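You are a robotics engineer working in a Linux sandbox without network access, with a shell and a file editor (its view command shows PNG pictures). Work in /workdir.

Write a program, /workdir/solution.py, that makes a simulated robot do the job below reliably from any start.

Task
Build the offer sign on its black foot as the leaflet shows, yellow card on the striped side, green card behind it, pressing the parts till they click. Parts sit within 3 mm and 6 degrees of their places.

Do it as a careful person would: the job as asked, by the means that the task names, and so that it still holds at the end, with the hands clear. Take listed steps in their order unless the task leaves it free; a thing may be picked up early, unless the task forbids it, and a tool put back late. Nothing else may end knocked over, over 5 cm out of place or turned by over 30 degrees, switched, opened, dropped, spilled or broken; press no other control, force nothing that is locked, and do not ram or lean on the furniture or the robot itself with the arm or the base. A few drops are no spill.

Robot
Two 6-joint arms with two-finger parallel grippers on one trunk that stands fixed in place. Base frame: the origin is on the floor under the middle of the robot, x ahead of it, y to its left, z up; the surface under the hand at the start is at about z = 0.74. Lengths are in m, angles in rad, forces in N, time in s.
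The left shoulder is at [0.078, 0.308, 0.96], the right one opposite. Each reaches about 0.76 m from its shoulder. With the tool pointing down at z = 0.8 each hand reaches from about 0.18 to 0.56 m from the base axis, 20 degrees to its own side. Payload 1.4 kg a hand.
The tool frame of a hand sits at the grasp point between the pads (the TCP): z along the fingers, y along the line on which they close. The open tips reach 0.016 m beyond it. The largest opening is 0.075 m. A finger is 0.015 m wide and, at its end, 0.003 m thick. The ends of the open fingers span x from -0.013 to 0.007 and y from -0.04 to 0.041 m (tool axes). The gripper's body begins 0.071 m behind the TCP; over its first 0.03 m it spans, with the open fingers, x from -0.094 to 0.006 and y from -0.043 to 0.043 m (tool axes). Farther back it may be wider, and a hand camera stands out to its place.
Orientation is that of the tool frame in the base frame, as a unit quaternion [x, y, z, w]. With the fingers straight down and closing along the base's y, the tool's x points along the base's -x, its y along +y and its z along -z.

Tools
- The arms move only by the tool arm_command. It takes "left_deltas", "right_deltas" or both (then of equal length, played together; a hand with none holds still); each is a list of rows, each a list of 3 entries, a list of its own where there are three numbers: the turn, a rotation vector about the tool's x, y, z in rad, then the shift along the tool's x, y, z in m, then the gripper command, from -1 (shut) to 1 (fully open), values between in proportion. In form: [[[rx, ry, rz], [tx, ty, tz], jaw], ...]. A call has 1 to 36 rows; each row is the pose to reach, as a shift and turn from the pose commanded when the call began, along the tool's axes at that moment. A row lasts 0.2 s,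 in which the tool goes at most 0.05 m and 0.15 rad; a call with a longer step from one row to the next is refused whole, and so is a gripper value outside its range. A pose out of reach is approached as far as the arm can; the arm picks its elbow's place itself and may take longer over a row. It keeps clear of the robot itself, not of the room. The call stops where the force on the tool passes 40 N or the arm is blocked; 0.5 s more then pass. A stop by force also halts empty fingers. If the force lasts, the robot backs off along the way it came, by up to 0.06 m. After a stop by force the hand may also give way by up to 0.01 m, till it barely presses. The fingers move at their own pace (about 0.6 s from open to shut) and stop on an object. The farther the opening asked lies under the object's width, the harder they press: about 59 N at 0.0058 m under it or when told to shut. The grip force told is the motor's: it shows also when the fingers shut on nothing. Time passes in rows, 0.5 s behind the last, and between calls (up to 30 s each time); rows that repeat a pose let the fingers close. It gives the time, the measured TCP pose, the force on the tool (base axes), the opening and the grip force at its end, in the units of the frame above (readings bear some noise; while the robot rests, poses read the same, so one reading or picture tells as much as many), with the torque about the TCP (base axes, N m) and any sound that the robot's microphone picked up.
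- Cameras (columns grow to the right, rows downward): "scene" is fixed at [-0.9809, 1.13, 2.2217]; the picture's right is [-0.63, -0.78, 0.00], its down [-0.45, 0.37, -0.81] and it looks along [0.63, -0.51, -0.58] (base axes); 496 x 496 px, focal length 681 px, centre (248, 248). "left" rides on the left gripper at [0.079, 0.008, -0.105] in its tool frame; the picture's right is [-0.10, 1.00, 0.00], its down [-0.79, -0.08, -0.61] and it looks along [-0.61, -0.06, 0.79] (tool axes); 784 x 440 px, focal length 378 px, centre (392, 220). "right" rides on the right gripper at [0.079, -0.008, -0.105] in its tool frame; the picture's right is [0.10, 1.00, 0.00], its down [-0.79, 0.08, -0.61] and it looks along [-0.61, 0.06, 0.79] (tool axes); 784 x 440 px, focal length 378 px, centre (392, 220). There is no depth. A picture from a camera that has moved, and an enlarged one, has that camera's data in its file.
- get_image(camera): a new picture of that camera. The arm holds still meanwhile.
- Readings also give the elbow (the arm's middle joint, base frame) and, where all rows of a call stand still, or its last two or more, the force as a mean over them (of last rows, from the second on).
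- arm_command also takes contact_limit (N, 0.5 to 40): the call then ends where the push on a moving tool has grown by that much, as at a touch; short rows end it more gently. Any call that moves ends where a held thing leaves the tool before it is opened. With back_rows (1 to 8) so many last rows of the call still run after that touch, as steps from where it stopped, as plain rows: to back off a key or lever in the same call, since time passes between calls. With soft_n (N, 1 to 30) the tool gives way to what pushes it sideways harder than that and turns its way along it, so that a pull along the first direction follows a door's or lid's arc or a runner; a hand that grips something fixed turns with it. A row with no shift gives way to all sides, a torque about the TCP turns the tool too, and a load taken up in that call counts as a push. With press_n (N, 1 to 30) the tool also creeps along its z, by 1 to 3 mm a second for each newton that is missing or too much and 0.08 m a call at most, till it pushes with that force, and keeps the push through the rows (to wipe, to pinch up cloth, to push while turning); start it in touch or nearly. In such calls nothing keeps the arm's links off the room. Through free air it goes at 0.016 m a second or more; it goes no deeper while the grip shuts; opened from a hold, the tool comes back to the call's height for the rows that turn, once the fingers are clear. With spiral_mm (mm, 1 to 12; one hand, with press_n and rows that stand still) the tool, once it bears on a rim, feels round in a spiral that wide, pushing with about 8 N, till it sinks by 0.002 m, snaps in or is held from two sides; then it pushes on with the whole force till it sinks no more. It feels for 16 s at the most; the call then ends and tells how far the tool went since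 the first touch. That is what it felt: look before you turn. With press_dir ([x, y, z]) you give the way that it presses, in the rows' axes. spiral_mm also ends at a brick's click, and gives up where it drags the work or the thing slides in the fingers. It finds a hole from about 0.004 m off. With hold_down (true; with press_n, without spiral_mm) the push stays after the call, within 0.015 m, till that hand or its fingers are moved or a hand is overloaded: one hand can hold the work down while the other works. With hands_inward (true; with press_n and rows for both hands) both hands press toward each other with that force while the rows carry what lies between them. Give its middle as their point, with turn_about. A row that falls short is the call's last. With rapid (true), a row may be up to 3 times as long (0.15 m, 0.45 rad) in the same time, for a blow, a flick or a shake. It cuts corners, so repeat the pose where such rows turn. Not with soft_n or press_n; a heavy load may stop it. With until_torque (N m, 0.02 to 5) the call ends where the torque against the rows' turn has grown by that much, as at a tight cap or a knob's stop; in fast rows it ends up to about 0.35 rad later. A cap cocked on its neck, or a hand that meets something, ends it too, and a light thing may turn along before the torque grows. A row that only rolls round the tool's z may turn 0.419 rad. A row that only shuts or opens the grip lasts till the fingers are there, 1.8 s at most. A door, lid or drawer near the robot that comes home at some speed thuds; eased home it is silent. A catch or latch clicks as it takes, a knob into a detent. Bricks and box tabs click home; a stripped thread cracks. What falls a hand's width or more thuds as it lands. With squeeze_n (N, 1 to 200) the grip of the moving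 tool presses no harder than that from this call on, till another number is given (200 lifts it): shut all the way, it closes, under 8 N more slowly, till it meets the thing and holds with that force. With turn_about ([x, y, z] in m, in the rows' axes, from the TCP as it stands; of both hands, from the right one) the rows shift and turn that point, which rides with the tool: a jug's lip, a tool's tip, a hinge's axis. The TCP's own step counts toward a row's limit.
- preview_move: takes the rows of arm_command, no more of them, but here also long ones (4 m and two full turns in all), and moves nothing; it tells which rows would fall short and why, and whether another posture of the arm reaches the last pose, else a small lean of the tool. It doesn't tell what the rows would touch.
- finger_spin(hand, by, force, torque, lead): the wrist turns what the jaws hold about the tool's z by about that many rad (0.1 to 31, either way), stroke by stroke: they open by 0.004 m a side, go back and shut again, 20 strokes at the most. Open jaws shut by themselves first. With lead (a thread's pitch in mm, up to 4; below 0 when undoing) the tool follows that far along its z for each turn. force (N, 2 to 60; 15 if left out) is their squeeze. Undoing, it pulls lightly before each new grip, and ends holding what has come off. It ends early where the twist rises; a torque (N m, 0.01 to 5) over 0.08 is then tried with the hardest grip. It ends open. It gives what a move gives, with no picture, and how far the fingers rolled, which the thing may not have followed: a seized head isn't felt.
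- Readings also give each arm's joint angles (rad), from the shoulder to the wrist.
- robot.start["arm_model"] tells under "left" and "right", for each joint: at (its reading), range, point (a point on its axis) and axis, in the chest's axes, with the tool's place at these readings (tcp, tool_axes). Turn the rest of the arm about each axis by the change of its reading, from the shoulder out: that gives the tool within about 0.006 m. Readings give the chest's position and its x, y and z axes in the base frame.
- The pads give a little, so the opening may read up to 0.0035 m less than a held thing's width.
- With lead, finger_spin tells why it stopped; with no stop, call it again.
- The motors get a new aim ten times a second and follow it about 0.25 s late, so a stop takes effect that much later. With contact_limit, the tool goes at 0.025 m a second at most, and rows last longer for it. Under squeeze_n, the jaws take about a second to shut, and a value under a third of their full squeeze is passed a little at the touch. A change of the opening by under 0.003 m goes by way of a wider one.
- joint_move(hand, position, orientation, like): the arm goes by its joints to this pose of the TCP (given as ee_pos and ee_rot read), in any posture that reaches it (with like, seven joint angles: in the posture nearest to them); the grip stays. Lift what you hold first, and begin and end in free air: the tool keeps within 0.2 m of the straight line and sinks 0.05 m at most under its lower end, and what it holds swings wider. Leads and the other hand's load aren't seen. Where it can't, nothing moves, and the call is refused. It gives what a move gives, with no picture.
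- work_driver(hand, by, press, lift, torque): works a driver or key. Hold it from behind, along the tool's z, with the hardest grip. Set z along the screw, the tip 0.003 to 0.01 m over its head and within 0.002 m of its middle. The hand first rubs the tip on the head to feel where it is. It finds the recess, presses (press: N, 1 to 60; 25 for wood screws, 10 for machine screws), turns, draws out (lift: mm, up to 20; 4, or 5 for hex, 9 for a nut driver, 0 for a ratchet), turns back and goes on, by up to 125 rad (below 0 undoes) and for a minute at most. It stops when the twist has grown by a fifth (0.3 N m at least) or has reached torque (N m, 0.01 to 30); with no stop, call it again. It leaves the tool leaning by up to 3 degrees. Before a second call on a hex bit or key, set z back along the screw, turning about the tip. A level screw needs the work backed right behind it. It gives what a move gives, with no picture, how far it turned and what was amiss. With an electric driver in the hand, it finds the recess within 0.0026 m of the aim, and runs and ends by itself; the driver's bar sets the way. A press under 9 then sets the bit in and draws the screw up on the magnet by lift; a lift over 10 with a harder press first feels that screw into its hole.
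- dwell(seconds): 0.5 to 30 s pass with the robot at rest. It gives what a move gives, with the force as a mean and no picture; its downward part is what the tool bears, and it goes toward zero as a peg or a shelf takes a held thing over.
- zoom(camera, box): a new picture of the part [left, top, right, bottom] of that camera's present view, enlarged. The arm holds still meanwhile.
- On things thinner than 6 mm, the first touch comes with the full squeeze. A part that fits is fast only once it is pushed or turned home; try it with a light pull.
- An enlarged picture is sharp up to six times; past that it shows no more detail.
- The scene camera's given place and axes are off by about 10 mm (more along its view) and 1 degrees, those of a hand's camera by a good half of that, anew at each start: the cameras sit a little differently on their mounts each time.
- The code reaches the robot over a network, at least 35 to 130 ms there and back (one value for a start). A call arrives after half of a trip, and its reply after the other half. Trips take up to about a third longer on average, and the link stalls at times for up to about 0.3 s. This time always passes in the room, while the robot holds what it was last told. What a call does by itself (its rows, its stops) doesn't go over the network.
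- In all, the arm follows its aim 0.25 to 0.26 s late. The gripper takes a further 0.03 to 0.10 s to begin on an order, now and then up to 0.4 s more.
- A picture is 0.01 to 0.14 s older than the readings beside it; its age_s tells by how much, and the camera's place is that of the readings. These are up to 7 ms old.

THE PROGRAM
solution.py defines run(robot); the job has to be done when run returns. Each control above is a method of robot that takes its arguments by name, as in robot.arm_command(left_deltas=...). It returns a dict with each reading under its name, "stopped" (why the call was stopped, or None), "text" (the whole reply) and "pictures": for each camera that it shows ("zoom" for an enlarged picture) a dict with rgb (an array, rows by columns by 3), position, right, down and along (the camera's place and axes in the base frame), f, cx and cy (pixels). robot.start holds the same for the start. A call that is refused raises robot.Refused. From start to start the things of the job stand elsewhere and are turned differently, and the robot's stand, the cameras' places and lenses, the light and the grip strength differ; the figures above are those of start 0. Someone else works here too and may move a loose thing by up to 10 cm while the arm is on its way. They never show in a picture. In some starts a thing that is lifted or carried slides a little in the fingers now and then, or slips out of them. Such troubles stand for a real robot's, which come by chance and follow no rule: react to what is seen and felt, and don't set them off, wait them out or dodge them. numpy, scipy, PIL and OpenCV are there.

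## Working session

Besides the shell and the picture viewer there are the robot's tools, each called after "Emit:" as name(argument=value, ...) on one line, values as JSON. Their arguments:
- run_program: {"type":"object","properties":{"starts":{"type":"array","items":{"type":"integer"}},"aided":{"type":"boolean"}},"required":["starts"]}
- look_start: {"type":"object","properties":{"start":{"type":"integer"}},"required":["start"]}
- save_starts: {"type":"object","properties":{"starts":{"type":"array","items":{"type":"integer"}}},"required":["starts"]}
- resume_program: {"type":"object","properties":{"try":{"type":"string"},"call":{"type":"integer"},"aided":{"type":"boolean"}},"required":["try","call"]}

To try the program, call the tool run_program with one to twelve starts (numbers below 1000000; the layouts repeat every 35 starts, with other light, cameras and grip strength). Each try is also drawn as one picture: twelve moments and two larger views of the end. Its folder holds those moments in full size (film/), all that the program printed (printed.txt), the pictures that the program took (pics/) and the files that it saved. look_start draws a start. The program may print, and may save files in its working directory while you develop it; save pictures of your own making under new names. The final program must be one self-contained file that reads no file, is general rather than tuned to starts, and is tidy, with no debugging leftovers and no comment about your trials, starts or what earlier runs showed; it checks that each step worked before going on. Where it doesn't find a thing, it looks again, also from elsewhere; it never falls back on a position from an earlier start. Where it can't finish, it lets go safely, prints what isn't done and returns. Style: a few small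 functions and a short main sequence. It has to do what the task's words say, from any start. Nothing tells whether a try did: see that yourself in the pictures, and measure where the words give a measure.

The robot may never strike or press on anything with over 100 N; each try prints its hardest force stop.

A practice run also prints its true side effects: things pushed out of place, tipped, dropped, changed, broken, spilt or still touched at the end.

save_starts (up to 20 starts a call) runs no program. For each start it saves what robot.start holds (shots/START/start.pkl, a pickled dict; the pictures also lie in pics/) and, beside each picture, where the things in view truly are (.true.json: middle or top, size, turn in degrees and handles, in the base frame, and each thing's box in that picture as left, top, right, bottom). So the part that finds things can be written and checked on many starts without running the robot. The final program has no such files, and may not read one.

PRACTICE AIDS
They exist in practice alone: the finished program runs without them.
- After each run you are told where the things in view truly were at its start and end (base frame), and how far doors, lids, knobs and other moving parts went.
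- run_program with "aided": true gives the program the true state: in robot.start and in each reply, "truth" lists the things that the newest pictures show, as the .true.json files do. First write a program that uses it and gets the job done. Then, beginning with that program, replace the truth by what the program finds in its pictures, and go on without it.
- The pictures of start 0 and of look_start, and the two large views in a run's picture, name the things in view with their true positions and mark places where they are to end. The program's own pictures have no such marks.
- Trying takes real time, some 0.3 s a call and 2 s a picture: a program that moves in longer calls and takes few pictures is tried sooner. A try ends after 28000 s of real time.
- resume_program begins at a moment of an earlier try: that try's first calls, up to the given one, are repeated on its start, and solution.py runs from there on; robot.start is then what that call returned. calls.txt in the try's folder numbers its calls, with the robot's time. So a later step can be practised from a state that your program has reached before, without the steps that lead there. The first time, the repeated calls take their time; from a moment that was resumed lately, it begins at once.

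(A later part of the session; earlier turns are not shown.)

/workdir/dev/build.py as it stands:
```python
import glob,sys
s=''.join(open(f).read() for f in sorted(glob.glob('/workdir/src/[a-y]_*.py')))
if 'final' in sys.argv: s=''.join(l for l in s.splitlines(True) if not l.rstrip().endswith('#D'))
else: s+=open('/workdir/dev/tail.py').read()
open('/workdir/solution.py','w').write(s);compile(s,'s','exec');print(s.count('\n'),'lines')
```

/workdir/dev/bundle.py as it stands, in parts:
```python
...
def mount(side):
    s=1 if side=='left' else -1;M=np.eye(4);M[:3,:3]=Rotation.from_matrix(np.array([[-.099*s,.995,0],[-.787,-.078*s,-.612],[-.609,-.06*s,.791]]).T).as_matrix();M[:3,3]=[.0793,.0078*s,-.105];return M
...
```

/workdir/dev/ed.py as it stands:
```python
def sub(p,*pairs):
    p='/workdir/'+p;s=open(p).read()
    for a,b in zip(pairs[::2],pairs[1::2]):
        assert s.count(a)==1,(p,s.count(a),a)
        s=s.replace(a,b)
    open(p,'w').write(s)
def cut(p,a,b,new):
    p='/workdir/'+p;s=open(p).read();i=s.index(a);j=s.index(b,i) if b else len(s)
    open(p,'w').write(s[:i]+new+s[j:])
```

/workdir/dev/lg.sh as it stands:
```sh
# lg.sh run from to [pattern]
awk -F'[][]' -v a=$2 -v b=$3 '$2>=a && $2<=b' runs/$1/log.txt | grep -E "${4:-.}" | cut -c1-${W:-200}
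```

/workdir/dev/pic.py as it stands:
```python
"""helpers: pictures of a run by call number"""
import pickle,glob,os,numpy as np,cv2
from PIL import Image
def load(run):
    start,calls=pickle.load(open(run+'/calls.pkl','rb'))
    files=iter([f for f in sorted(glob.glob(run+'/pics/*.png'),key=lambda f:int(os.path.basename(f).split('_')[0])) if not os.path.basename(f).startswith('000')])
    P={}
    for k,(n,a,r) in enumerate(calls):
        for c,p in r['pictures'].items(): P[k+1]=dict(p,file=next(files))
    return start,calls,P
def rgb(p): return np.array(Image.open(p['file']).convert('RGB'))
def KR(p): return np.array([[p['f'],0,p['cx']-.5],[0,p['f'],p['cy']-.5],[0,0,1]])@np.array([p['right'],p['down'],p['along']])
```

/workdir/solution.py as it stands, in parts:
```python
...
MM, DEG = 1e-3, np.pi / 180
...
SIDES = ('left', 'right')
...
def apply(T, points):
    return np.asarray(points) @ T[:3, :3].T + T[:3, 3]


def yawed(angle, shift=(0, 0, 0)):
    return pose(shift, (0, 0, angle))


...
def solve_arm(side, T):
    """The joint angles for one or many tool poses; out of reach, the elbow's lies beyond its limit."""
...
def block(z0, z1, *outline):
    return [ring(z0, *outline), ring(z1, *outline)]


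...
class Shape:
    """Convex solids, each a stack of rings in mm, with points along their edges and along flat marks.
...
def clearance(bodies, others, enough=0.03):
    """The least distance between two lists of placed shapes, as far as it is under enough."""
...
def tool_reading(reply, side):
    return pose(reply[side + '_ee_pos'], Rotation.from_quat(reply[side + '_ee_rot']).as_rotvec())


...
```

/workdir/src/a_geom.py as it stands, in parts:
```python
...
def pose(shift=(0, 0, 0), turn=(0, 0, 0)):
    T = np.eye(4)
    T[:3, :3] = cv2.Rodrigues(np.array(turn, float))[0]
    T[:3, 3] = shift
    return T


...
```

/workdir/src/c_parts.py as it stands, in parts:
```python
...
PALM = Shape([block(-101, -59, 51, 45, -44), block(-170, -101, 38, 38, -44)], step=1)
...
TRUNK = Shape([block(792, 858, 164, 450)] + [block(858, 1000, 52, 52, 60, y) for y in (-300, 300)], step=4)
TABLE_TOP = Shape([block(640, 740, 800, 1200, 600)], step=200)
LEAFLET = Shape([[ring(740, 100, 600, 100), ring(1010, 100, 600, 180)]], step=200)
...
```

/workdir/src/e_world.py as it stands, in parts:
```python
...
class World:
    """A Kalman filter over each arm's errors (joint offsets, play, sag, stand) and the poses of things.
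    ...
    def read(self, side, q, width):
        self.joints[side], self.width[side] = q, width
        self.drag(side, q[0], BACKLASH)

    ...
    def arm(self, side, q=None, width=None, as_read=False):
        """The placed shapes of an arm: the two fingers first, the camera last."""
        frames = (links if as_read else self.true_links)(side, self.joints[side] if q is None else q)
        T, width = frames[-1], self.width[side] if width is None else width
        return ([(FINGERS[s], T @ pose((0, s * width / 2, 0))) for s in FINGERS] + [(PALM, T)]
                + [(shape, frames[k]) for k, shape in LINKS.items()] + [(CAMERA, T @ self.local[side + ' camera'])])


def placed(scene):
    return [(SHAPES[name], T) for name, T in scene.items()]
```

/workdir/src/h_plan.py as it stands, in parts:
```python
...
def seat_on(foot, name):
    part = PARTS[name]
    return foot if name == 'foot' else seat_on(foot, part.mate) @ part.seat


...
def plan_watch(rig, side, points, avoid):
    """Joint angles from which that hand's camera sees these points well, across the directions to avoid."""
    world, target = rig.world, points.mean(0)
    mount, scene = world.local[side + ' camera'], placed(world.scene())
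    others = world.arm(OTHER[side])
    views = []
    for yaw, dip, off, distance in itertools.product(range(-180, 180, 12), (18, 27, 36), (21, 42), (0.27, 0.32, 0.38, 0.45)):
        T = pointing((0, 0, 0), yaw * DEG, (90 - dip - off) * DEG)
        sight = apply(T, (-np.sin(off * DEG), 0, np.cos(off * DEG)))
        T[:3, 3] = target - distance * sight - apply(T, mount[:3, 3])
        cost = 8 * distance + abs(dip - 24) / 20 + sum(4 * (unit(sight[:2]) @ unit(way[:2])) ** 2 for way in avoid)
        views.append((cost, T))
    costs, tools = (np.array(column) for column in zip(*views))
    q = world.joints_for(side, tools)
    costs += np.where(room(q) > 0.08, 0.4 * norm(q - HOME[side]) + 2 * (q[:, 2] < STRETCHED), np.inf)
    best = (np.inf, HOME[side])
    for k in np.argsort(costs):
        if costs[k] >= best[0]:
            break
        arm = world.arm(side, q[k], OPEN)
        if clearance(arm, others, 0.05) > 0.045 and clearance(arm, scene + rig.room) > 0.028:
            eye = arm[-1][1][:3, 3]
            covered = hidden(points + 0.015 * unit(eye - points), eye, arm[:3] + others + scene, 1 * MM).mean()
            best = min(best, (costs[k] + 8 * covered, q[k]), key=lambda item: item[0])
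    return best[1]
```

View /workdir/dev/v.png

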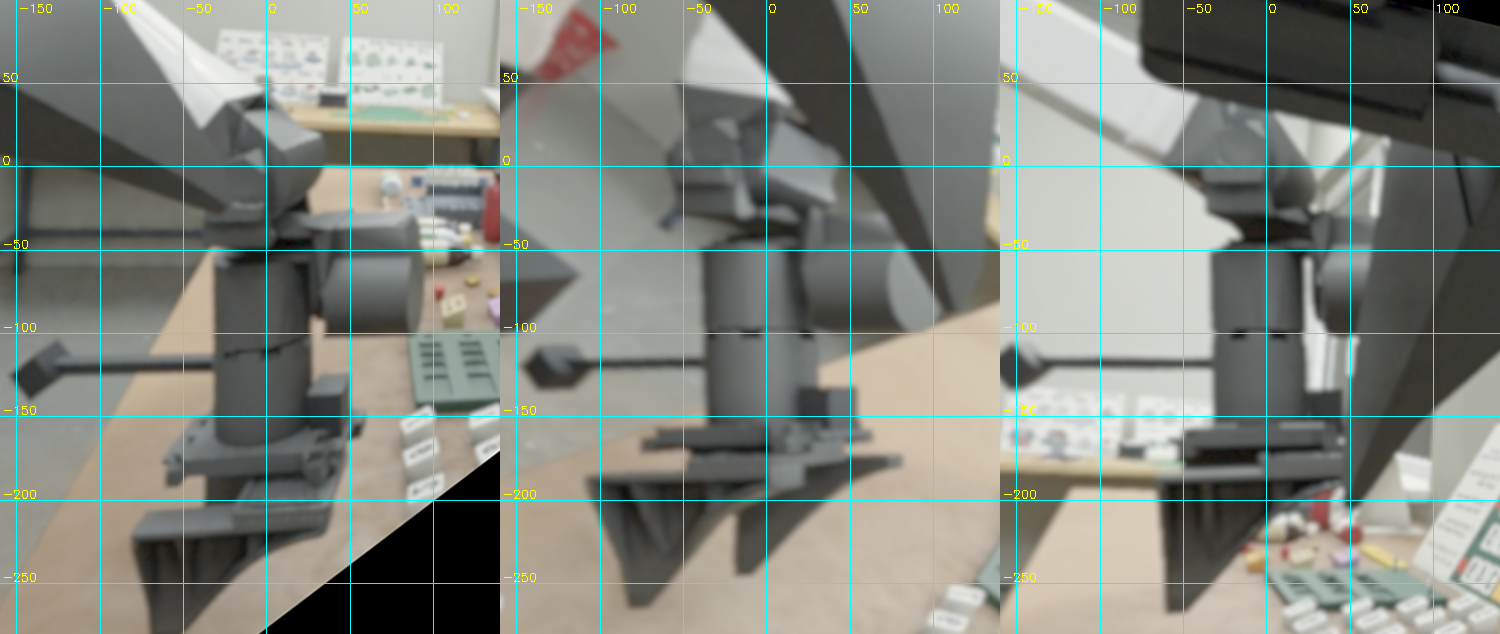

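```bash
cd /workdir; PYTHONPATH=dev:$PYTHONPATH python3 - <<'E'
from ed import *
cut('src/c_parts.py',"PALM = ","TABLE_TOP","""PALM = Shape([block(-108, -59, 51, 45, -44), block(-200, -108, 30, 30, -44)], step=1)
CAMERA = Shape([block(-140, -99, 21, 25, 93), block(-129, -115, 45, 14, 30)], step=1)
LINKS = {2: Shape([block(-30, 285, 45, 42, -15)], step=2), 3: Shape([block(-50, 35, 36, 36), block(-104, -28, 34, 31, 59)], step=1.5)}
TRUNK = Shape([block(792, 858, 164, 450), block(858, 1500, 45, 45, -35)] + [block(858, 1000, 52, 52, 60, y) for y in (-300, 300)], step=4)
""")
sub('src/e_world.py',"""        \"\"\"The placed shapes of an arm: the two fingers first, the camera last.\"\"\"""","""        \"\"\"The placed shapes of an arm, the two fingers and the palm first.\"\"\"""",
"""+ [(PALM, T)]
                + [(shape, frames[k]) for k, shape in LINKS.items()] + [(CAMERA, T @ self.local[side + ' camera'])])""",
"""+ [(PALM, T), (CAMERA, T)]
                + [(shape, frames[k]) for k, shape in LINKS.items()])""")
sub('src/h_plan.py',"eye = arm[-1][1][:3, 3]","eye = apply(arm[2][1], mount[:3, 3])")
E
python3 dev/build.py; cat > dev/t11.py <<'E'
from pic import *
exec(open('solution.py').read().split('# ---- development only')[0])
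np.set_printoptions(precision=3,suppress=True,linewidth=200)
N='f1 f2 palm cam fore wrist'.split()
def state(r):
    W=World()
    for s in SIDES:W.read(s,solve_arm(s,tool_reading(r,s)),r[s+'_gripper_width'])
    return W
for run,k in (('027_start12',61),('027_start12',62),('027_start7',427),('027_start7',471),('027_start7',472),('027_start5',38),('027_start12',53)):
    s,c,P=load('runs/'+run);W=state(c[k-1][2])
    for w in (None,.075):
        A,B=W.arm('left',width=w,as_read=True),W.arm('right',width=w,as_read=True)
        D=np.array([[clearance([a],[b],.2) for b in B] for a in A]);i,j=np.unravel_index(D.argmin(),D.shape);print(run,k,N[i],N[j],D.min().round(3),'trunk',round(clearance(A,[(TRUNK,np.eye(4))],.2),3),end=' | ')
    print(c[k-1][2]['text'].split('\n')[-1][-90:])
s,c,P=load('runs/027_start7')
for k in range(427,434):print(k,c[k-1][0],c[k-1][2].get('right_ee_pos'))
for run,k,side,foot in (('027_start9',236,'right',(.363,-.078,155)),('027_start6',378,'right',(.416,-.184,29)),('027_start15',351,'left',(.461,.058,25))):
    s,c,P=load('runs/'+run);W=state(c[k-1][2]);F=yawed(foot[2]*DEG,(*foot[:2],.74))
    print(run,[(N[i],round(clearance([a],placed({n:seat_on(F,n) for n in ('frame','rail')[:1+(k==351)]}),.2),3)) for i,a in enumerate(W.arm(side))])
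E
PYTHONPATH=dev:$PYTHONPATH python3 dev/t11.py
```

```text
1482 lines
027_start12 61 f1 wrist 0.002 trunk 0.084 | 027_start12 61 f1 wrist 0.002 trunk 0.084 | chest axes: [[1.0, 0.0, 0.0], [0.0, 1.0, 0.0], [0.0, 0.0, 1.0]]
027_start12 62 f1 wrist 0.002 trunk 0.084 | 027_start12 62 f1 wrist 0.002 trunk 0.084 | chest axes: [[1.0, 0.0, 0.0], [0.0, 1.0, 0.0], [0.0, 0.0, 1.0]]
027_start7 427 f1 wrist 0.005 trunk 0.069 | 027_start7 427 f1 wrist 0.005 trunk 0.069 | chest axes: [[1.0, 0.0, 0.0], [0.0, 1.0, 0.0], [0.0, 0.0, 1.0]]
027_start7 471 f1 wrist 0.003 trunk 0.071 | 027_start7 471 f1 wrist 0.003 trunk 0.071 | chest axes: [[1.0, 0.0, 0.0], [0.0, 1.0, 0.0], [0.0, 0.0, 1.0]]
027_start7 472 f1 wrist 0.002 trunk 0.071 | 027_start7 472 f1 wrist 0.002 trunk 0.071 | chest axes: [[1.0, 0.0, 0.0], [0.0, 1.0, 0.0], [0.0, 0.0, 1.0]]
027_start5 38 palm f2 0.0 trunk 0.115 | 027_start5 38 f1 palm -0.007 trunk 0.115 | stops so far: 1
027_start12 53 f1 fore 0.039 trunk -0.039 | 027_start12 53 f1 fore 0.039 trunk -0.039 | chest axes: [[1.0, 0.0, 0.0], [0.0, 1.0, 0.0], [0.0, 0.0, 1.0]]
427 arm_command [0.2937, 0.1499, 0.9209]
428 arm_command [0.2688, -0.1387, 1.0397]
429 get_image None
430 zoom None
431 zoom None
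432 arm_command [0.269, -0.1386, 1.0396]
433 get_image None
027_start9 [('f1', np.float64(0.043)), ('f2', np.float64(0.009)), ('palm', np.float64(0.009)), ('cam', np.float64(0.066)), ('fore', np.float64(0.05)), ('wrist', np.float64(-0.005))]
027_start6 [('f1', np.float64(0.02)), ('f2', np.float64(0.074)), ('palm', np.float64(0.02)), ('cam', np.float64(0.055)), ('fore', np.float64(0.058)), ('wrist', np.float64(-0.016))]
027_start15 [('f1', np.float64(0.064)), ('f2', np.float64(0.074)), ('palm', np.float64(0.041)), ('cam', np.float64(-0.019)), ('fore', np.float64(0.058)), ('wrist', np.float64(0.034))]
```

```bash
cd /workdir; sh dev/lg.sh 027_start6 80 250 'off arrow|sink|TROU|shifted' | cut -c1-125 | head -44; sh dev/lg.sh 027_start6 90 100 'fit'
```

```text
[97]   off arrow [ 0.85  0.83 86.58  0.26  0.19  0.43] [0.28 0.27 0.21 0.39 0.3  0.51]
[105]   off arrow [ 0.01  1.14 59.34  0.14 -0.05 -0.05] [0.21 0.2  0.2  0.34 0.25 0.45]
[109]   off arrow [ 0.33  0.62 60.15  0.04 -0.17  0.15] [0.19 0.19 0.19 0.31 0.22 0.41]
[110]   sink 50.0 [ 1.4  -0.45 56.66 -0.06 -0.55  0.17] [ 0.3 -0.1  3. ]
[114]   sink 50.0 [ 0.62 -0.42 56.49 -0.06 -0.28 -0.23] [-1.4  0.5  3.4]
[120]   sink 50.0 [ 0.79 -0.11 56.49 -0.09 -0.42 -0.  ] [-1.3 -0.8  3.3]
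[124]   off arrow [-0.25  0.13 59.97  0.13  0.27  0.04] [0.2  0.19 0.2  0.31 0.26 0.4 ]
[125]   sink 50.0 [ 1.96 -0.75 56.32 -0.09 -0.31 -0.06] [-0.1  1.   3. ]
[128]   sink 50.0 [ 1.85 -0.74 56.33 -0.06 -0.32 -0.24] [-0.8 -0.4  4.5]
[131]   sink 50.0 [ 1.8  -0.74 56.52 -0.14 -0.44  0.03] [-0.4 -0.8  2.8]
[136]   off arrow [ 0.15  0.32 60.57  0.07  0.13  0.2 ] [0.19 0.19 0.19 0.31 0.26 0.38]
[137]   sink 50.0 [ 1.74 -0.45 56.27 -0.1  -0.5  -0.29] [-0.4 -0.1  4.6]
[140]   sink 50.0 [ 1.52 -0.37 56.52 -0.15 -0.53  0.05] [-0.3  0.5  4.7]
[144]   sink 50.0 [ 2.13 -0.86 56.53 -0.2  -0.29  0.02] [0.5 0.8 3.6]
[150]   off arrow [ 0.48  0.42 61.01  0.2  -0.12 -0.22] [0.19 0.19 0.19 0.3  0.26 0.37]
[151]   sink 50.0 [ 0.93 -0.22 56.69 -0.01 -0.44 -0.3 ] [-0.2  0.7  4.4]
[155]   sink 50.0 [ 1.62  0.03 56.48  0.02 -0.37  0.32] [-0.8  0.2  3.9]
[158]   sink 50.0 [ 2.69 -0.37 56.56  0.05 -0.56 -0.29] [-1.2  0.1  3.8]
[162]   off arrow [ 0.39  0.23 60.53  0.13 -0.01  0.18] [0.19 0.18 0.18 0.3  0.25 0.36]
[163]   sink 50.0 [ 2.01 -0.25 56.27 -0.02 -0.58  0.12] [ 0.2 -0.2  2.8]
[166]   sink 50.0 [ 2.52 -0.32 56.34  0.02 -0.37  0.2 ] [-0.5 -0.6  4.3]
[169]   sink 50.0 [ 2.28 -0.24 56.34  0.02 -0.36  0.07] [ 0.3 -0.2  4.5]
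[173]   off arrow [-0.2   0.64 60.    0.21  0.19  0.15] [0.19 0.18 0.18 0.3  0.25 0.35]
[174]   sink 50.0 [ 0.99  0.16 56.41 -0.   -0.36  0.34] [-0.8  0.7  2.5]
[177]   sink 50.0 [ 2.54 -0.57 56.51 -0.03 -0.42 -0.26] [-0.8  0.6  3.8]
[180]   sink 50.0 [ 1.38 -0.53 56.48 -0.19 -0.64  0.1 ] [-0.9 -0.6  3.3]
[184]   off arrow [-0.07  0.09 59.75 -0.03  0.17  0.15] [0.18 0.18 0.18 0.3  0.24 0.34]
[185]   sink 50.0 [ 2.89 -0.43 56.32 -0.18 -0.63  0.16] [-0.2  0.2  3.2]
[188]   sink 50.0 [ 1.24  0.06 56.14 -0.06 -0.28  0.12] [-0.7 -0.5  2.9]
[191]   sink 50.0 [ 0.33 -0.38 55.33 -0.06 -0.4   0.11] [ 0.2 -0.2  0.9]
[196]   off arrow [-0.24 -0.2  59.7   0.1   0.3   0.07] [0.18 0.18 0.18 0.29 0.24 0.33]
[197]   sink 50.0 [ 1.91 -0.78 56.5  -0.05 -0.19  0.05] [ 0.  -0.6  4.3]
[201]   sink 50.0 [ 1.37 -0.13 56.17 -0.1  -0.54 -0.06] [-0.2 -0.6  4. ]
[204]   sink 50.0 [ 1.19 -0.12 56.51  0.03 -0.21  0.07] [-0.8 -0.2  3.7]
[213]   off arrow [ 0.31  0.11 60.93  0.04 -0.12 -0.18] [0.18 0.18 0.18 0.29 0.24 0.33]
[214]   sink 50.0 [ 1.94 -0.59 56.32 -0.12 -0.38 -0.3 ] [0.1 0.6 4.5]
[218]   sink 50.0 [ 0.81 -0.26 56.52 -0.12 -0.38 -0.1 ] [0.4 0.  4.5]
[221]   sink 50.0 [ 2.32 -0.42 56.35 -0.06 -0.17  0.02] [-1.  -0.3  3.1]
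[222] TROUBLE arrow the arrow would not go in
[232]   off arrow [ 0.95 -0.44 85.93 -0.03  0.38 -0.18] [0.26 0.25 0.21 0.35 0.29 0.36]
[237]   off arrow [-0.03  0.58 60.26  0.31  0.02 -0.17] [0.2  0.19 0.19 0.31 0.23 0.32]
[238]   sink 50.0 [ 0.14  0.34 51.46  0.24  0.07 -0.03] [-0.4  0.1  0. ]
[239]   sink 41.7 [ 0.27  0.24 43.28  0.23  0.1  -0.03] [-0.1  0.6  0.2]
[240]   sink 33.3 [ 0.21  0.18 35.26  0.22  0.12 -0.08] [-0.3  0.1  0.4]
[93]     fit l f2186 arrow q0.64 sh0.76 n273 su1 e1.90
[93]     fit r f1007 arrow q0.75 sh0.88 n230 su2 e2.11
[97]     fit r f539 foot q0.75 sh0.33 n174 su0 e1.98
[97]     fit l f960 stem q0.71 sh0.69 n190 su2 e1.85
[97]     fit r f539 stem q0.74 sh0.87 n147 su0 e1.98
[97]     fit l f960 arrow q0.71 sh0.75 n199 su1 e1.85
[97]     fit r f539 arrow q0.72 sh0.88 n122 su1 e1.98
```

```bash
cd /workdir; sh dev/lg.sh 027_start7 60 232 'off arrow|sink|TROU|shifted' | cut -c1-125 | head -44
```

```text
[73]   off arrow [ 1.59  0.02 82.6  -0.41 -1.16 -0.44] [0.27 0.3  0.23 0.37 0.29 0.47]
[84]   off arrow [-0.83  0.12 61.41  0.03  0.01  0.22] [0.21 0.21 0.2  0.31 0.23 0.39]
[85]   sink 50.0 [-0.52  0.86 56.25  0.47  0.06 -0.03] [ 0.  -0.5  3.8]
[89]   sink 50.0 [-0.04  0.41 56.25  0.1   0.22 -0.2 ] [-0.3 -0.9  3.1]
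[93]   sink 50.0 [-1.08  1.13 56.29  0.29  0.22  0.01] [ 0.5 -0.4  1.2]
[100]   off arrow [-0.15 -0.17 60.72  0.06 -0.14  0.17] [0.2  0.2  0.2  0.3  0.25 0.36]
[101]   sink 50.0 [-0.28  1.2  56.35  0.42  0.19 -0.11] [-0.6 -1.   2.6]
[104]   sink 50.0 [-0.18  1.59 56.21  0.45  0.16 -0.2 ] [1.3 0.6 2.4]
[107]   sink 50.0 [-0.17  1.38 56.27  0.26  0.08 -0.01] [-0.1 -0.5  2.3]
[112]   off arrow [-0.71  0.22 60.68  0.26 -0.11  0.12] [0.19 0.19 0.19 0.29 0.25 0.34]
[113]   sink 50.0 [-1.25  1.06 56.29  0.41  0.22 -0.17] [0.3 0.8 3.2]
[116]   sink 50.0 [ 0.02  0.12 56.09  0.2   0.    0.1 ] [0.5 0.4 2.7]
[118]   sink 50.0 [-0.46  0.85 56.29  0.22  0.03  0.18] [ 0.2 -0.8  2.8]
[124]   off arrow [-0.29 -0.46 60.74 -0.2  -0.18 -0.18] [0.19 0.19 0.19 0.28 0.24 0.32]
[125]   sink 50.0 [-1.19  0.46 56.38  0.14  0.17 -0.04] [1.7 0.2 2.5]
[131]   sink 50.0 [-0.1   1.48 56.35  0.41  0.22 -0.2 ] [-0.6 -0.3  1.9]
[134]   sink 50.0 [-1.51  1.69 56.54  0.43  0.23 -0.14] [0.2 0.5 2. ]
[138]   off arrow [-0.94 -0.26 60.6  -0.12 -0.13 -0.04] [0.18 0.18 0.19 0.27 0.24 0.31]
[139]   sink 50.0 [-0.28  0.88 55.68  0.33  0.21  0.08] [1.  0.3 2.7]
[144]   sink 50.0 [-0.35  0.75 55.97  0.19  0.19 -0.14] [ 0.  -0.4  2.8]
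[148]   sink 50.0 [-1.48  0.51 55.9   0.11  0.27  0.07] [0.9 0.1 2.2]
[153]   off arrow [-0.45  0.06 60.64  0.   -0.15 -0.22] [0.18 0.18 0.19 0.27 0.24 0.3 ]
[154]   sink 50.0 [-0.69  1.61 56.11  0.51  0.33 -0.05] [0.6 0.8 2.2]
[156]   sink 50.0 [-0.95  1.59 55.72  0.33  0.21 -0.04] [-3.1 -1.9  3. ]
[162]   sink 50.0 [-0.81  0.07 55.98  0.47  0.38  0.07] [-0.1 -0.5  3.5]
[167]   off arrow [-0.37  0.18 61.2  -0.03 -0.12 -0.12] [0.18 0.18 0.18 0.26 0.24 0.29]
[168]   sink 50.0 [-0.23  0.95 56.01  0.13 -0.01  0.1 ] [0.8 0.5 3.8]
[171]   sink 50.0 [-0.1   0.37 56.18  0.13  0.1  -0.11] [1.2 0.3 3.5]
[174]   sink 50.0 [-0.51  0.95 56.2   0.37  0.16 -0.16] [0.1 0.7 3.7]
[178]   off arrow [-0.36 -0.54 60.6  -0.08 -0.07 -0.12] [0.17 0.18 0.18 0.26 0.23 0.28]
[179]   sink 50.0 [-1.55  2.12 55.94  0.4   0.28  0.07] [-0.8 -0.6  3.6]
[181]   sink 50.0 [-0.91  0.68 55.9   0.25  0.26  0.02] [1.1 0.4 4.9]
[185]   sink 50.0 [-0.7   1.54 55.99  0.33  0.17  0.06] [-1.1  0.1  3.1]
[191]   off arrow [-0.07 -0.05 60.12  0.16 -0.01 -0.1 ] [0.17 0.17 0.18 0.26 0.23 0.28]
[192]   sink 50.0 [-1.08  0.57 56.04  0.2   0.19  0.04] [ 0.3 -0.5  3. ]
[195]   sink 50.0 [-0.42  1.11 56.1   0.15  0.2  -0.26] [0.6 0.3 2.8]
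[200]   sink 50.0 [-0.73  1.38 55.85  0.44  0.29 -0.04] [-0.4  0.2  2.5]
[201] TROUBLE arrow the arrow would not go in
[211]   off arrow [-0.34 -0.91 84.68  0.39 -0.62  0.06] [0.25 0.25 0.21 0.31 0.27 0.32]
[218]   off arrow [-0.06  0.02 60.25  0.14 -0.15 -0.05] [0.2  0.19 0.19 0.27 0.21 0.28]
[219]   sink 50.0 [ 0.13 -0.72 50.4  -0.05 -0.2   0.17] [-1.4 -0.6  0.2]
[220]   sink 41.7 [-0.01 -0.31 42.66  0.07 -0.04  0.06] [ 0.8  0.6 -0.4]
[221]   sink 33.3 [-0.08 -0.12 34.79  0.05 -0.05 -0.  ] [ 0.2 -0.2 -0.1]
[222]   sink 25.0 [ 0.12  0.03 26.48 -0.1  -0.22  0.13] [-0.7  0.9  0.5]
```

```bash
cd /workdir; cp solution.py /tmp/keep.py; cat src/a_geom.py > solution.py; cat >> solution.py <<'E'
def run(robot):
    r=robot.start;side='right'
    T=pose(r[side+'_ee_pos'],Rotation.from_quat(r[side+'_ee_rot']).as_rotvec())
    d=(-T[2,:3]).tolist();print(r['time_s'],r[side+'_ee_pos'],r[side+'_gripper_width'])
    r=robot.arm_command(right_deltas=[[[0,0,0],[0,0,0],-1]]*3,press_n=4,spiral_mm=3,press_dir=d)
    print(r['text'].replace('\n',' ; '))
E
```

```text
(no output)
```

Emit:
resume_program(try="027_start6", call=110)

```text
start 6: the program ran to its end; ended at 188 s after 1 calls; force stops 0; side effects: sg arrow is still touched; picture: runs/030_start6/film.png
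truly, at the start (base frame, m): sign foot middle [0.442, -0.158, 0.757], turned 116.0 degrees; pointer arrow middle [0.271, 0.026, 0.751], turned 95.0 degrees; green offer card middle [0.362, 0.02, 0.782], turned -97.0 degrees; yellow offer card middle [0.407, 0.015, 0.782], turned -97.0 degrees; sign stem middle [0.415, -0.311, 0.784], turned -117.0 degrees; card frame middle [0.47, 0.007, 0.817], turned -97.0 degrees; top rail middle [0.295, -0.241, 0.75], turned -77.0 degrees; sale star middle [0.563, -0.026, 0.771], turned -95.0 degrees; number two block middle [0.51, -0.494, 0.756], turned -85.0 degrees; number nine block middle [0.51, -0.557, 0.756], turned -94.0 degrees; parts block middle [0.42, 0.013, 0.758], turned -97.0 degrees
truly, at the end (base frame, m): sign foot middle [0.416, -0.184, 0.757], turned 29.0 degrees; pointer arrow middle [0.442, -0.17, 0.844], turned 29.0 degrees; green offer card middle [0.362, 0.02, 0.782], turned -97.0 degrees; yellow offer card middle [0.407, 0.015, 0.782], turned -97.0 degrees; sign stem middle [0.416, -0.184, 0.8], turned -61.0 degrees; card frame middle [0.47, 0.007, 0.817], turned -97.0 degrees; top rail middle [0.295, -0.241, 0.75], turned -77.0 degrees; sale star middle [0.563, -0.026, 0.771], turned -95.0 degrees; parts block middle [0.42, 0.013, 0.758], turned -97.0 degrees; offer sign leaflet middle [0.719, -0.146, 0.873], turned -87.0 degrees; number two block middle [0.51, -0.494, 0.756], turned -85.0 degrees; number three block middle [0.582, -0.494, 0.756], turned -91.0 degrees; number nine block middle [0.51, -0.557, 0.756], turned -94.0 degrees; number eight block middle [0.654, -0.494, 0.756], turned -91.0 degrees; number six block middle [0.582, -0.557, 0.756], turned -94.0 degrees
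170.6 [0.4178, -0.1811, 0.8515] 0.025
time_s: 187.5 ; left_ee_pos: [0.3832, -0.0645, 0.9359] ; left_ee_rot: [0.519, 0.739, -0.238, 0.358] ; left_contact_force: [0.6, 0.3, 0.3] ; left_mean force: [0.1, 0.05, 0.21] ; left_ft_torque: [0.04, -0.03, 0.03] ; left_gripper_width: 0.0749 ; left_grasp_force: 0.0 ; left_joint angles: [0.759, 0.312, 0.0, 1.85, 0.14, 1.232, -0.314] ; left_elbow: [0.1331, 0.231, 1.2112] ; right_ee_pos: [0.4183, -0.1819, 0.8518] ; right_ee_rot: [-0.236, 0.94, 0.039, 0.245] ; right_contact_force: [-0.7, 1.3, 5.5] ; right_mean force: [-0.78, -0.35, 5.31] ; right_ft_torque: [-0.02, 0.11, 0.01] ; right_gripper_width: 0.025 ; right_grasp_force: 50.7 ; right_joint angles: [0.319, 0.25, 0.0, 2.114, 0.278, 1.529, -0.162] ; right_elbow: [0.1408, -0.2746, 1.2156] ; right joints allow a turn about the tool's z of: [2.269, -1.92] ; the right tool went since the first touch: [0.0003, 0.0001, 0.0004] ; chest position: [-0.0001, 0.0001, 0.9601] ; chest axes: [[1.0, 0.0, 0.0001], [0.0, 1.0, 0.0], [-0.0001, 0.0, 1.0]]
```

Emit:
resume_program(try="027_start7", call=85)

```text
start 7: the program ran to its end; ended at 167 s after 1 calls; force stops 0; side effects: sg arrow is still touched; picture: runs/031_start7/film.png
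truly, at the start (base frame, m): sign foot middle [0.435, -0.054, 0.757], turned -88.0 degrees; pointer arrow middle [0.273, 0.034, 0.751], turned -127.0 degrees; green offer card middle [0.42, 0.118, 0.782], turned -100.0 degrees; yellow offer card middle [0.465, 0.111, 0.782], turned -100.0 degrees; sign stem middle [0.361, -0.061, 0.784], turned -68.0 degrees; card frame middle [0.527, 0.1, 0.817], turned -100.0 degrees; top rail middle [0.43, -0.201, 0.75], turned 122.0 degrees; sale star middle [0.323, 0.178, 0.771], turned -168.0 degrees; number two block middle [0.51, -0.394, 0.756], turned -85.0 degrees; parts block middle [0.478, 0.108, 0.758], turned -100.0 degrees; number nine block middle [0.51, -0.457, 0.756], turned -94.0 degrees; offer sign leaflet middle [0.707, -0.036, 0.873], turned -82.0 degrees; number six block middle [0.582, -0.457, 0.756], turned -94.0 degrees; number seven block middle [0.51, -0.52, 0.756], turned -99.0 degrees
truly, at the end (base frame, m): sign foot middle [0.435, -0.054, 0.757], turned -88.0 degrees; pointer arrow middle [0.437, -0.079, 0.842], turned -88.0 degrees; green offer card middle [0.42, 0.118, 0.782], turned -100.0 degrees; yellow offer card middle [0.465, 0.111, 0.782], turned -100.0 degrees; sign stem middle [0.435, -0.054, 0.8], turned -87.0 degrees; card frame middle [0.527, 0.1, 0.817], turned -100.0 degrees; top rail middle [0.43, -0.201, 0.75], turned 122.0 degrees; sale star middle [0.323, 0.178, 0.771], turned -168.0 degrees; parts block middle [0.478, 0.108, 0.758], turned -100.0 degrees; offer sign leaflet middle [0.707, -0.036, 0.873], turned -82.0 degrees; number two block middle [0.51, -0.394, 0.756], turned -85.0 degrees; number three block middle [0.582, -0.394, 0.756], turned -91.0 degrees; number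 eight block middle [0.654, -0.394, 0.756], turned -91.0 degrees; number nine block middle [0.51, -0.457, 0.756], turned -94.0 degrees; number six block middle [0.582, -0.457, 0.756], turned -94.0 degrees
150.1 [0.4373, -0.0421, 0.8541] 0.025
time_s: 167.3 ; left_ee_pos: [0.2764, -0.038, 0.9469] ; left_ee_rot: [0.091, 0.9, -0.056, 0.422] ; left_contact_force: [-0.3, -0.2, 0.4] ; left_mean force: [-0.06, -0.06, 0.22] ; left_ft_torque: [0.03, -0.03, 0.0] ; left_gripper_width: 0.075 ; left_grasp_force: 0.0 ; left_joint angles: [1.208, 0.124, 0.0, 1.984, 0.435, 2.262, 0.784] ; left_elbow: [0.078, 0.2497, 1.2245] ; right_ee_pos: [0.4382, -0.0439, 0.8546] ; right_ee_rot: [0.731, -0.639, -0.134, -0.201] ; right_contact_force: [1.8, 2.8, 5.5] ; right_mean force: [-0.29, -0.72, 5.15] ; right_ft_torque: [-0.08, 0.13, -0.01] ; right_gripper_width: 0.025 ; right_grasp_force: 52.3 ; right_joint angles: [0.541, 0.572, 0.0, 1.602, 0.646, 1.196, -1.101] ; right_elbow: [0.1989, -0.2185, 1.1829] ; right joints allow a turn about the tool's z of: [3.316, -0.873] ; the right tool went since the first touch: [0.0004, 0.0001, 0.0005] ; chest position: [-0.0, 0.0001, 0.9598] ; chest axes: [[1.0, 0.0, 0.0001], [0.0, 1.0, 0.0], [-0.0001, 0.0, 1.0]]
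```

```bash
cd /workdir; sed -i 's/spiral_mm=3/spiral_mm=11/; s/press_n=4/press_n=2/; s/print(r\[.text.\].*/print([l for l in r["text"].split("\\n") if l.startswith(("time","right_ee_pos","right_mean","the","heard"))])/' solution.py; tail -4 solution.py
```

```text
    T=pose(r[side+'_ee_pos'],Rotation.from_quat(r[side+'_ee_rot']).as_rotvec())
    d=(-T[2,:3]).tolist();print(r['time_s'],r[side+'_ee_pos'],r[side+'_gripper_width'])
    r=robot.arm_command(right_deltas=[[[0,0,0],[0,0,0],-1]]*3,press_n=2,spiral_mm=11,press_dir=d)
    print([l for l in r["text"].split("\n") if l.startswith(("time","right_ee_pos","right_mean","the","heard"))])
```

Emit:
resume_program(try="027_start6", call=110)

```text
start 6: the program ran to its end; ended at 187 s after 1 calls; force stops 0; side effects: sg arrow is still touched; picture: runs/032_start6/film.png
truly, at the start (base frame, m): sign foot middle [0.442, -0.158, 0.757], turned 116.0 degrees; pointer arrow middle [0.271, 0.026, 0.751], turned 95.0 degrees; green offer card middle [0.362, 0.02, 0.782], turned -97.0 degrees; yellow offer card middle [0.407, 0.015, 0.782], turned -97.0 degrees; sign stem middle [0.415, -0.311, 0.784], turned -117.0 degrees; card frame middle [0.47, 0.007, 0.817], turned -97.0 degrees; top rail middle [0.295, -0.241, 0.75], turned -77.0 degrees; sale star middle [0.563, -0.026, 0.771], turned -95.0 degrees; number two block middle [0.51, -0.494, 0.756], turned -85.0 degrees; number nine block middle [0.51, -0.557, 0.756], turned -94.0 degrees; parts block middle [0.42, 0.013, 0.758], turned -97.0 degrees
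truly, at the end (base frame, m): sign foot middle [0.416, -0.184, 0.757], turned 29.0 degrees; pointer arrow middle [0.441, -0.173, 0.845], turned 29.0 degrees; green offer card middle [0.362, 0.02, 0.782], turned -97.0 degrees; yellow offer card middle [0.407, 0.015, 0.782], turned -97.0 degrees; sign stem middle [0.416, -0.184, 0.8], turned -61.0 degrees; card frame middle [0.47, 0.007, 0.817], turned -97.0 degrees; top rail middle [0.295, -0.241, 0.75], turned -77.0 degrees; sale star middle [0.563, -0.026, 0.771], turned -95.0 degrees; parts block middle [0.42, 0.013, 0.758], turned -97.0 degrees; offer sign leaflet middle [0.719, -0.146, 0.873], turned -87.0 degrees; number two block middle [0.51, -0.494, 0.756], turned -85.0 degrees; number three block middle [0.582, -0.494, 0.756], turned -91.0 degrees; number nine block middle [0.51, -0.557, 0.756], turned -94.0 degrees; number eight block middle [0.654, -0.494, 0.756], turned -91.0 degrees; number six block middle [0.582, -0.557, 0.756], turned -94.0 degrees
170.6 [0.4178, -0.1811, 0.8515] 0.025
['time_s: 187.3', 'right_ee_pos: [0.4166, -0.1824, 0.8522]', 'right_mean force: [-0.22, -0.19, 3.77]', 'the right tool went since the first touch: [-0.0005, -0.0027, 0.0005]']
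```

```bash
cd /workdir && python3 dev/build.py && wc -l src/*.py solution.py && ls dev runs | head -150
```

```text
1482 lines
   152 src/a_geom.py
   124 src/b_shape.py
    84 src/c_parts.py
   190 src/d_see.py
   128 src/e_world.py
   160 src/f_rig.py
   117 src/g_find.py
   203 src/h_plan.py
   290 src/i_job.py
  1482 solution.py
  2930 total
dev:
armrect.py
armview.py
b0.pkl
b1.pkl
b2.py
base.py
build.py
bundle.py
dims.py
ed.py
exp1.py
exp2.py
fing.py
kerr.py
kerr2.py
kin.py
layouts.png
layouts.py
lg.sh
lib.py
mk.sh
models.py
mont.py
o.txt
old
pic.py
plantest.py
pt.sh
rect.py
replay.py
show.py
stat.pkl
stiff.py
sum.py
t1.py
t10.py
t11.py
t2.py
t3.py
t4.py
t5.py
t6.py
t7.py
t8.py
t9.py
tail.py
v.png

runs:
002_start1
004_start0
005_start0
006_start0
007_start0
008_start4
009_start16
009_start4
010_start0
011_start0
012_start0
013_start11
013_start23
013_start26
013_start33
013_start5
013_start6
014_start4
015_start4
016_start4
017_start4
018_start4
019_start4
020_start4
021_start0
021_start4
022_start0
022_start4
023_start4
024_start1
024_start2
024_start3
024_start4
025_start3
026_start3
027_start10
027_start11
027_start12
027_start13
027_start14
027_start15
027_start16
027_start5
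027_start6
027_start7
027_start8
027_start9
028_start0
029_start0
030_start6
031_start7
032_start6
```

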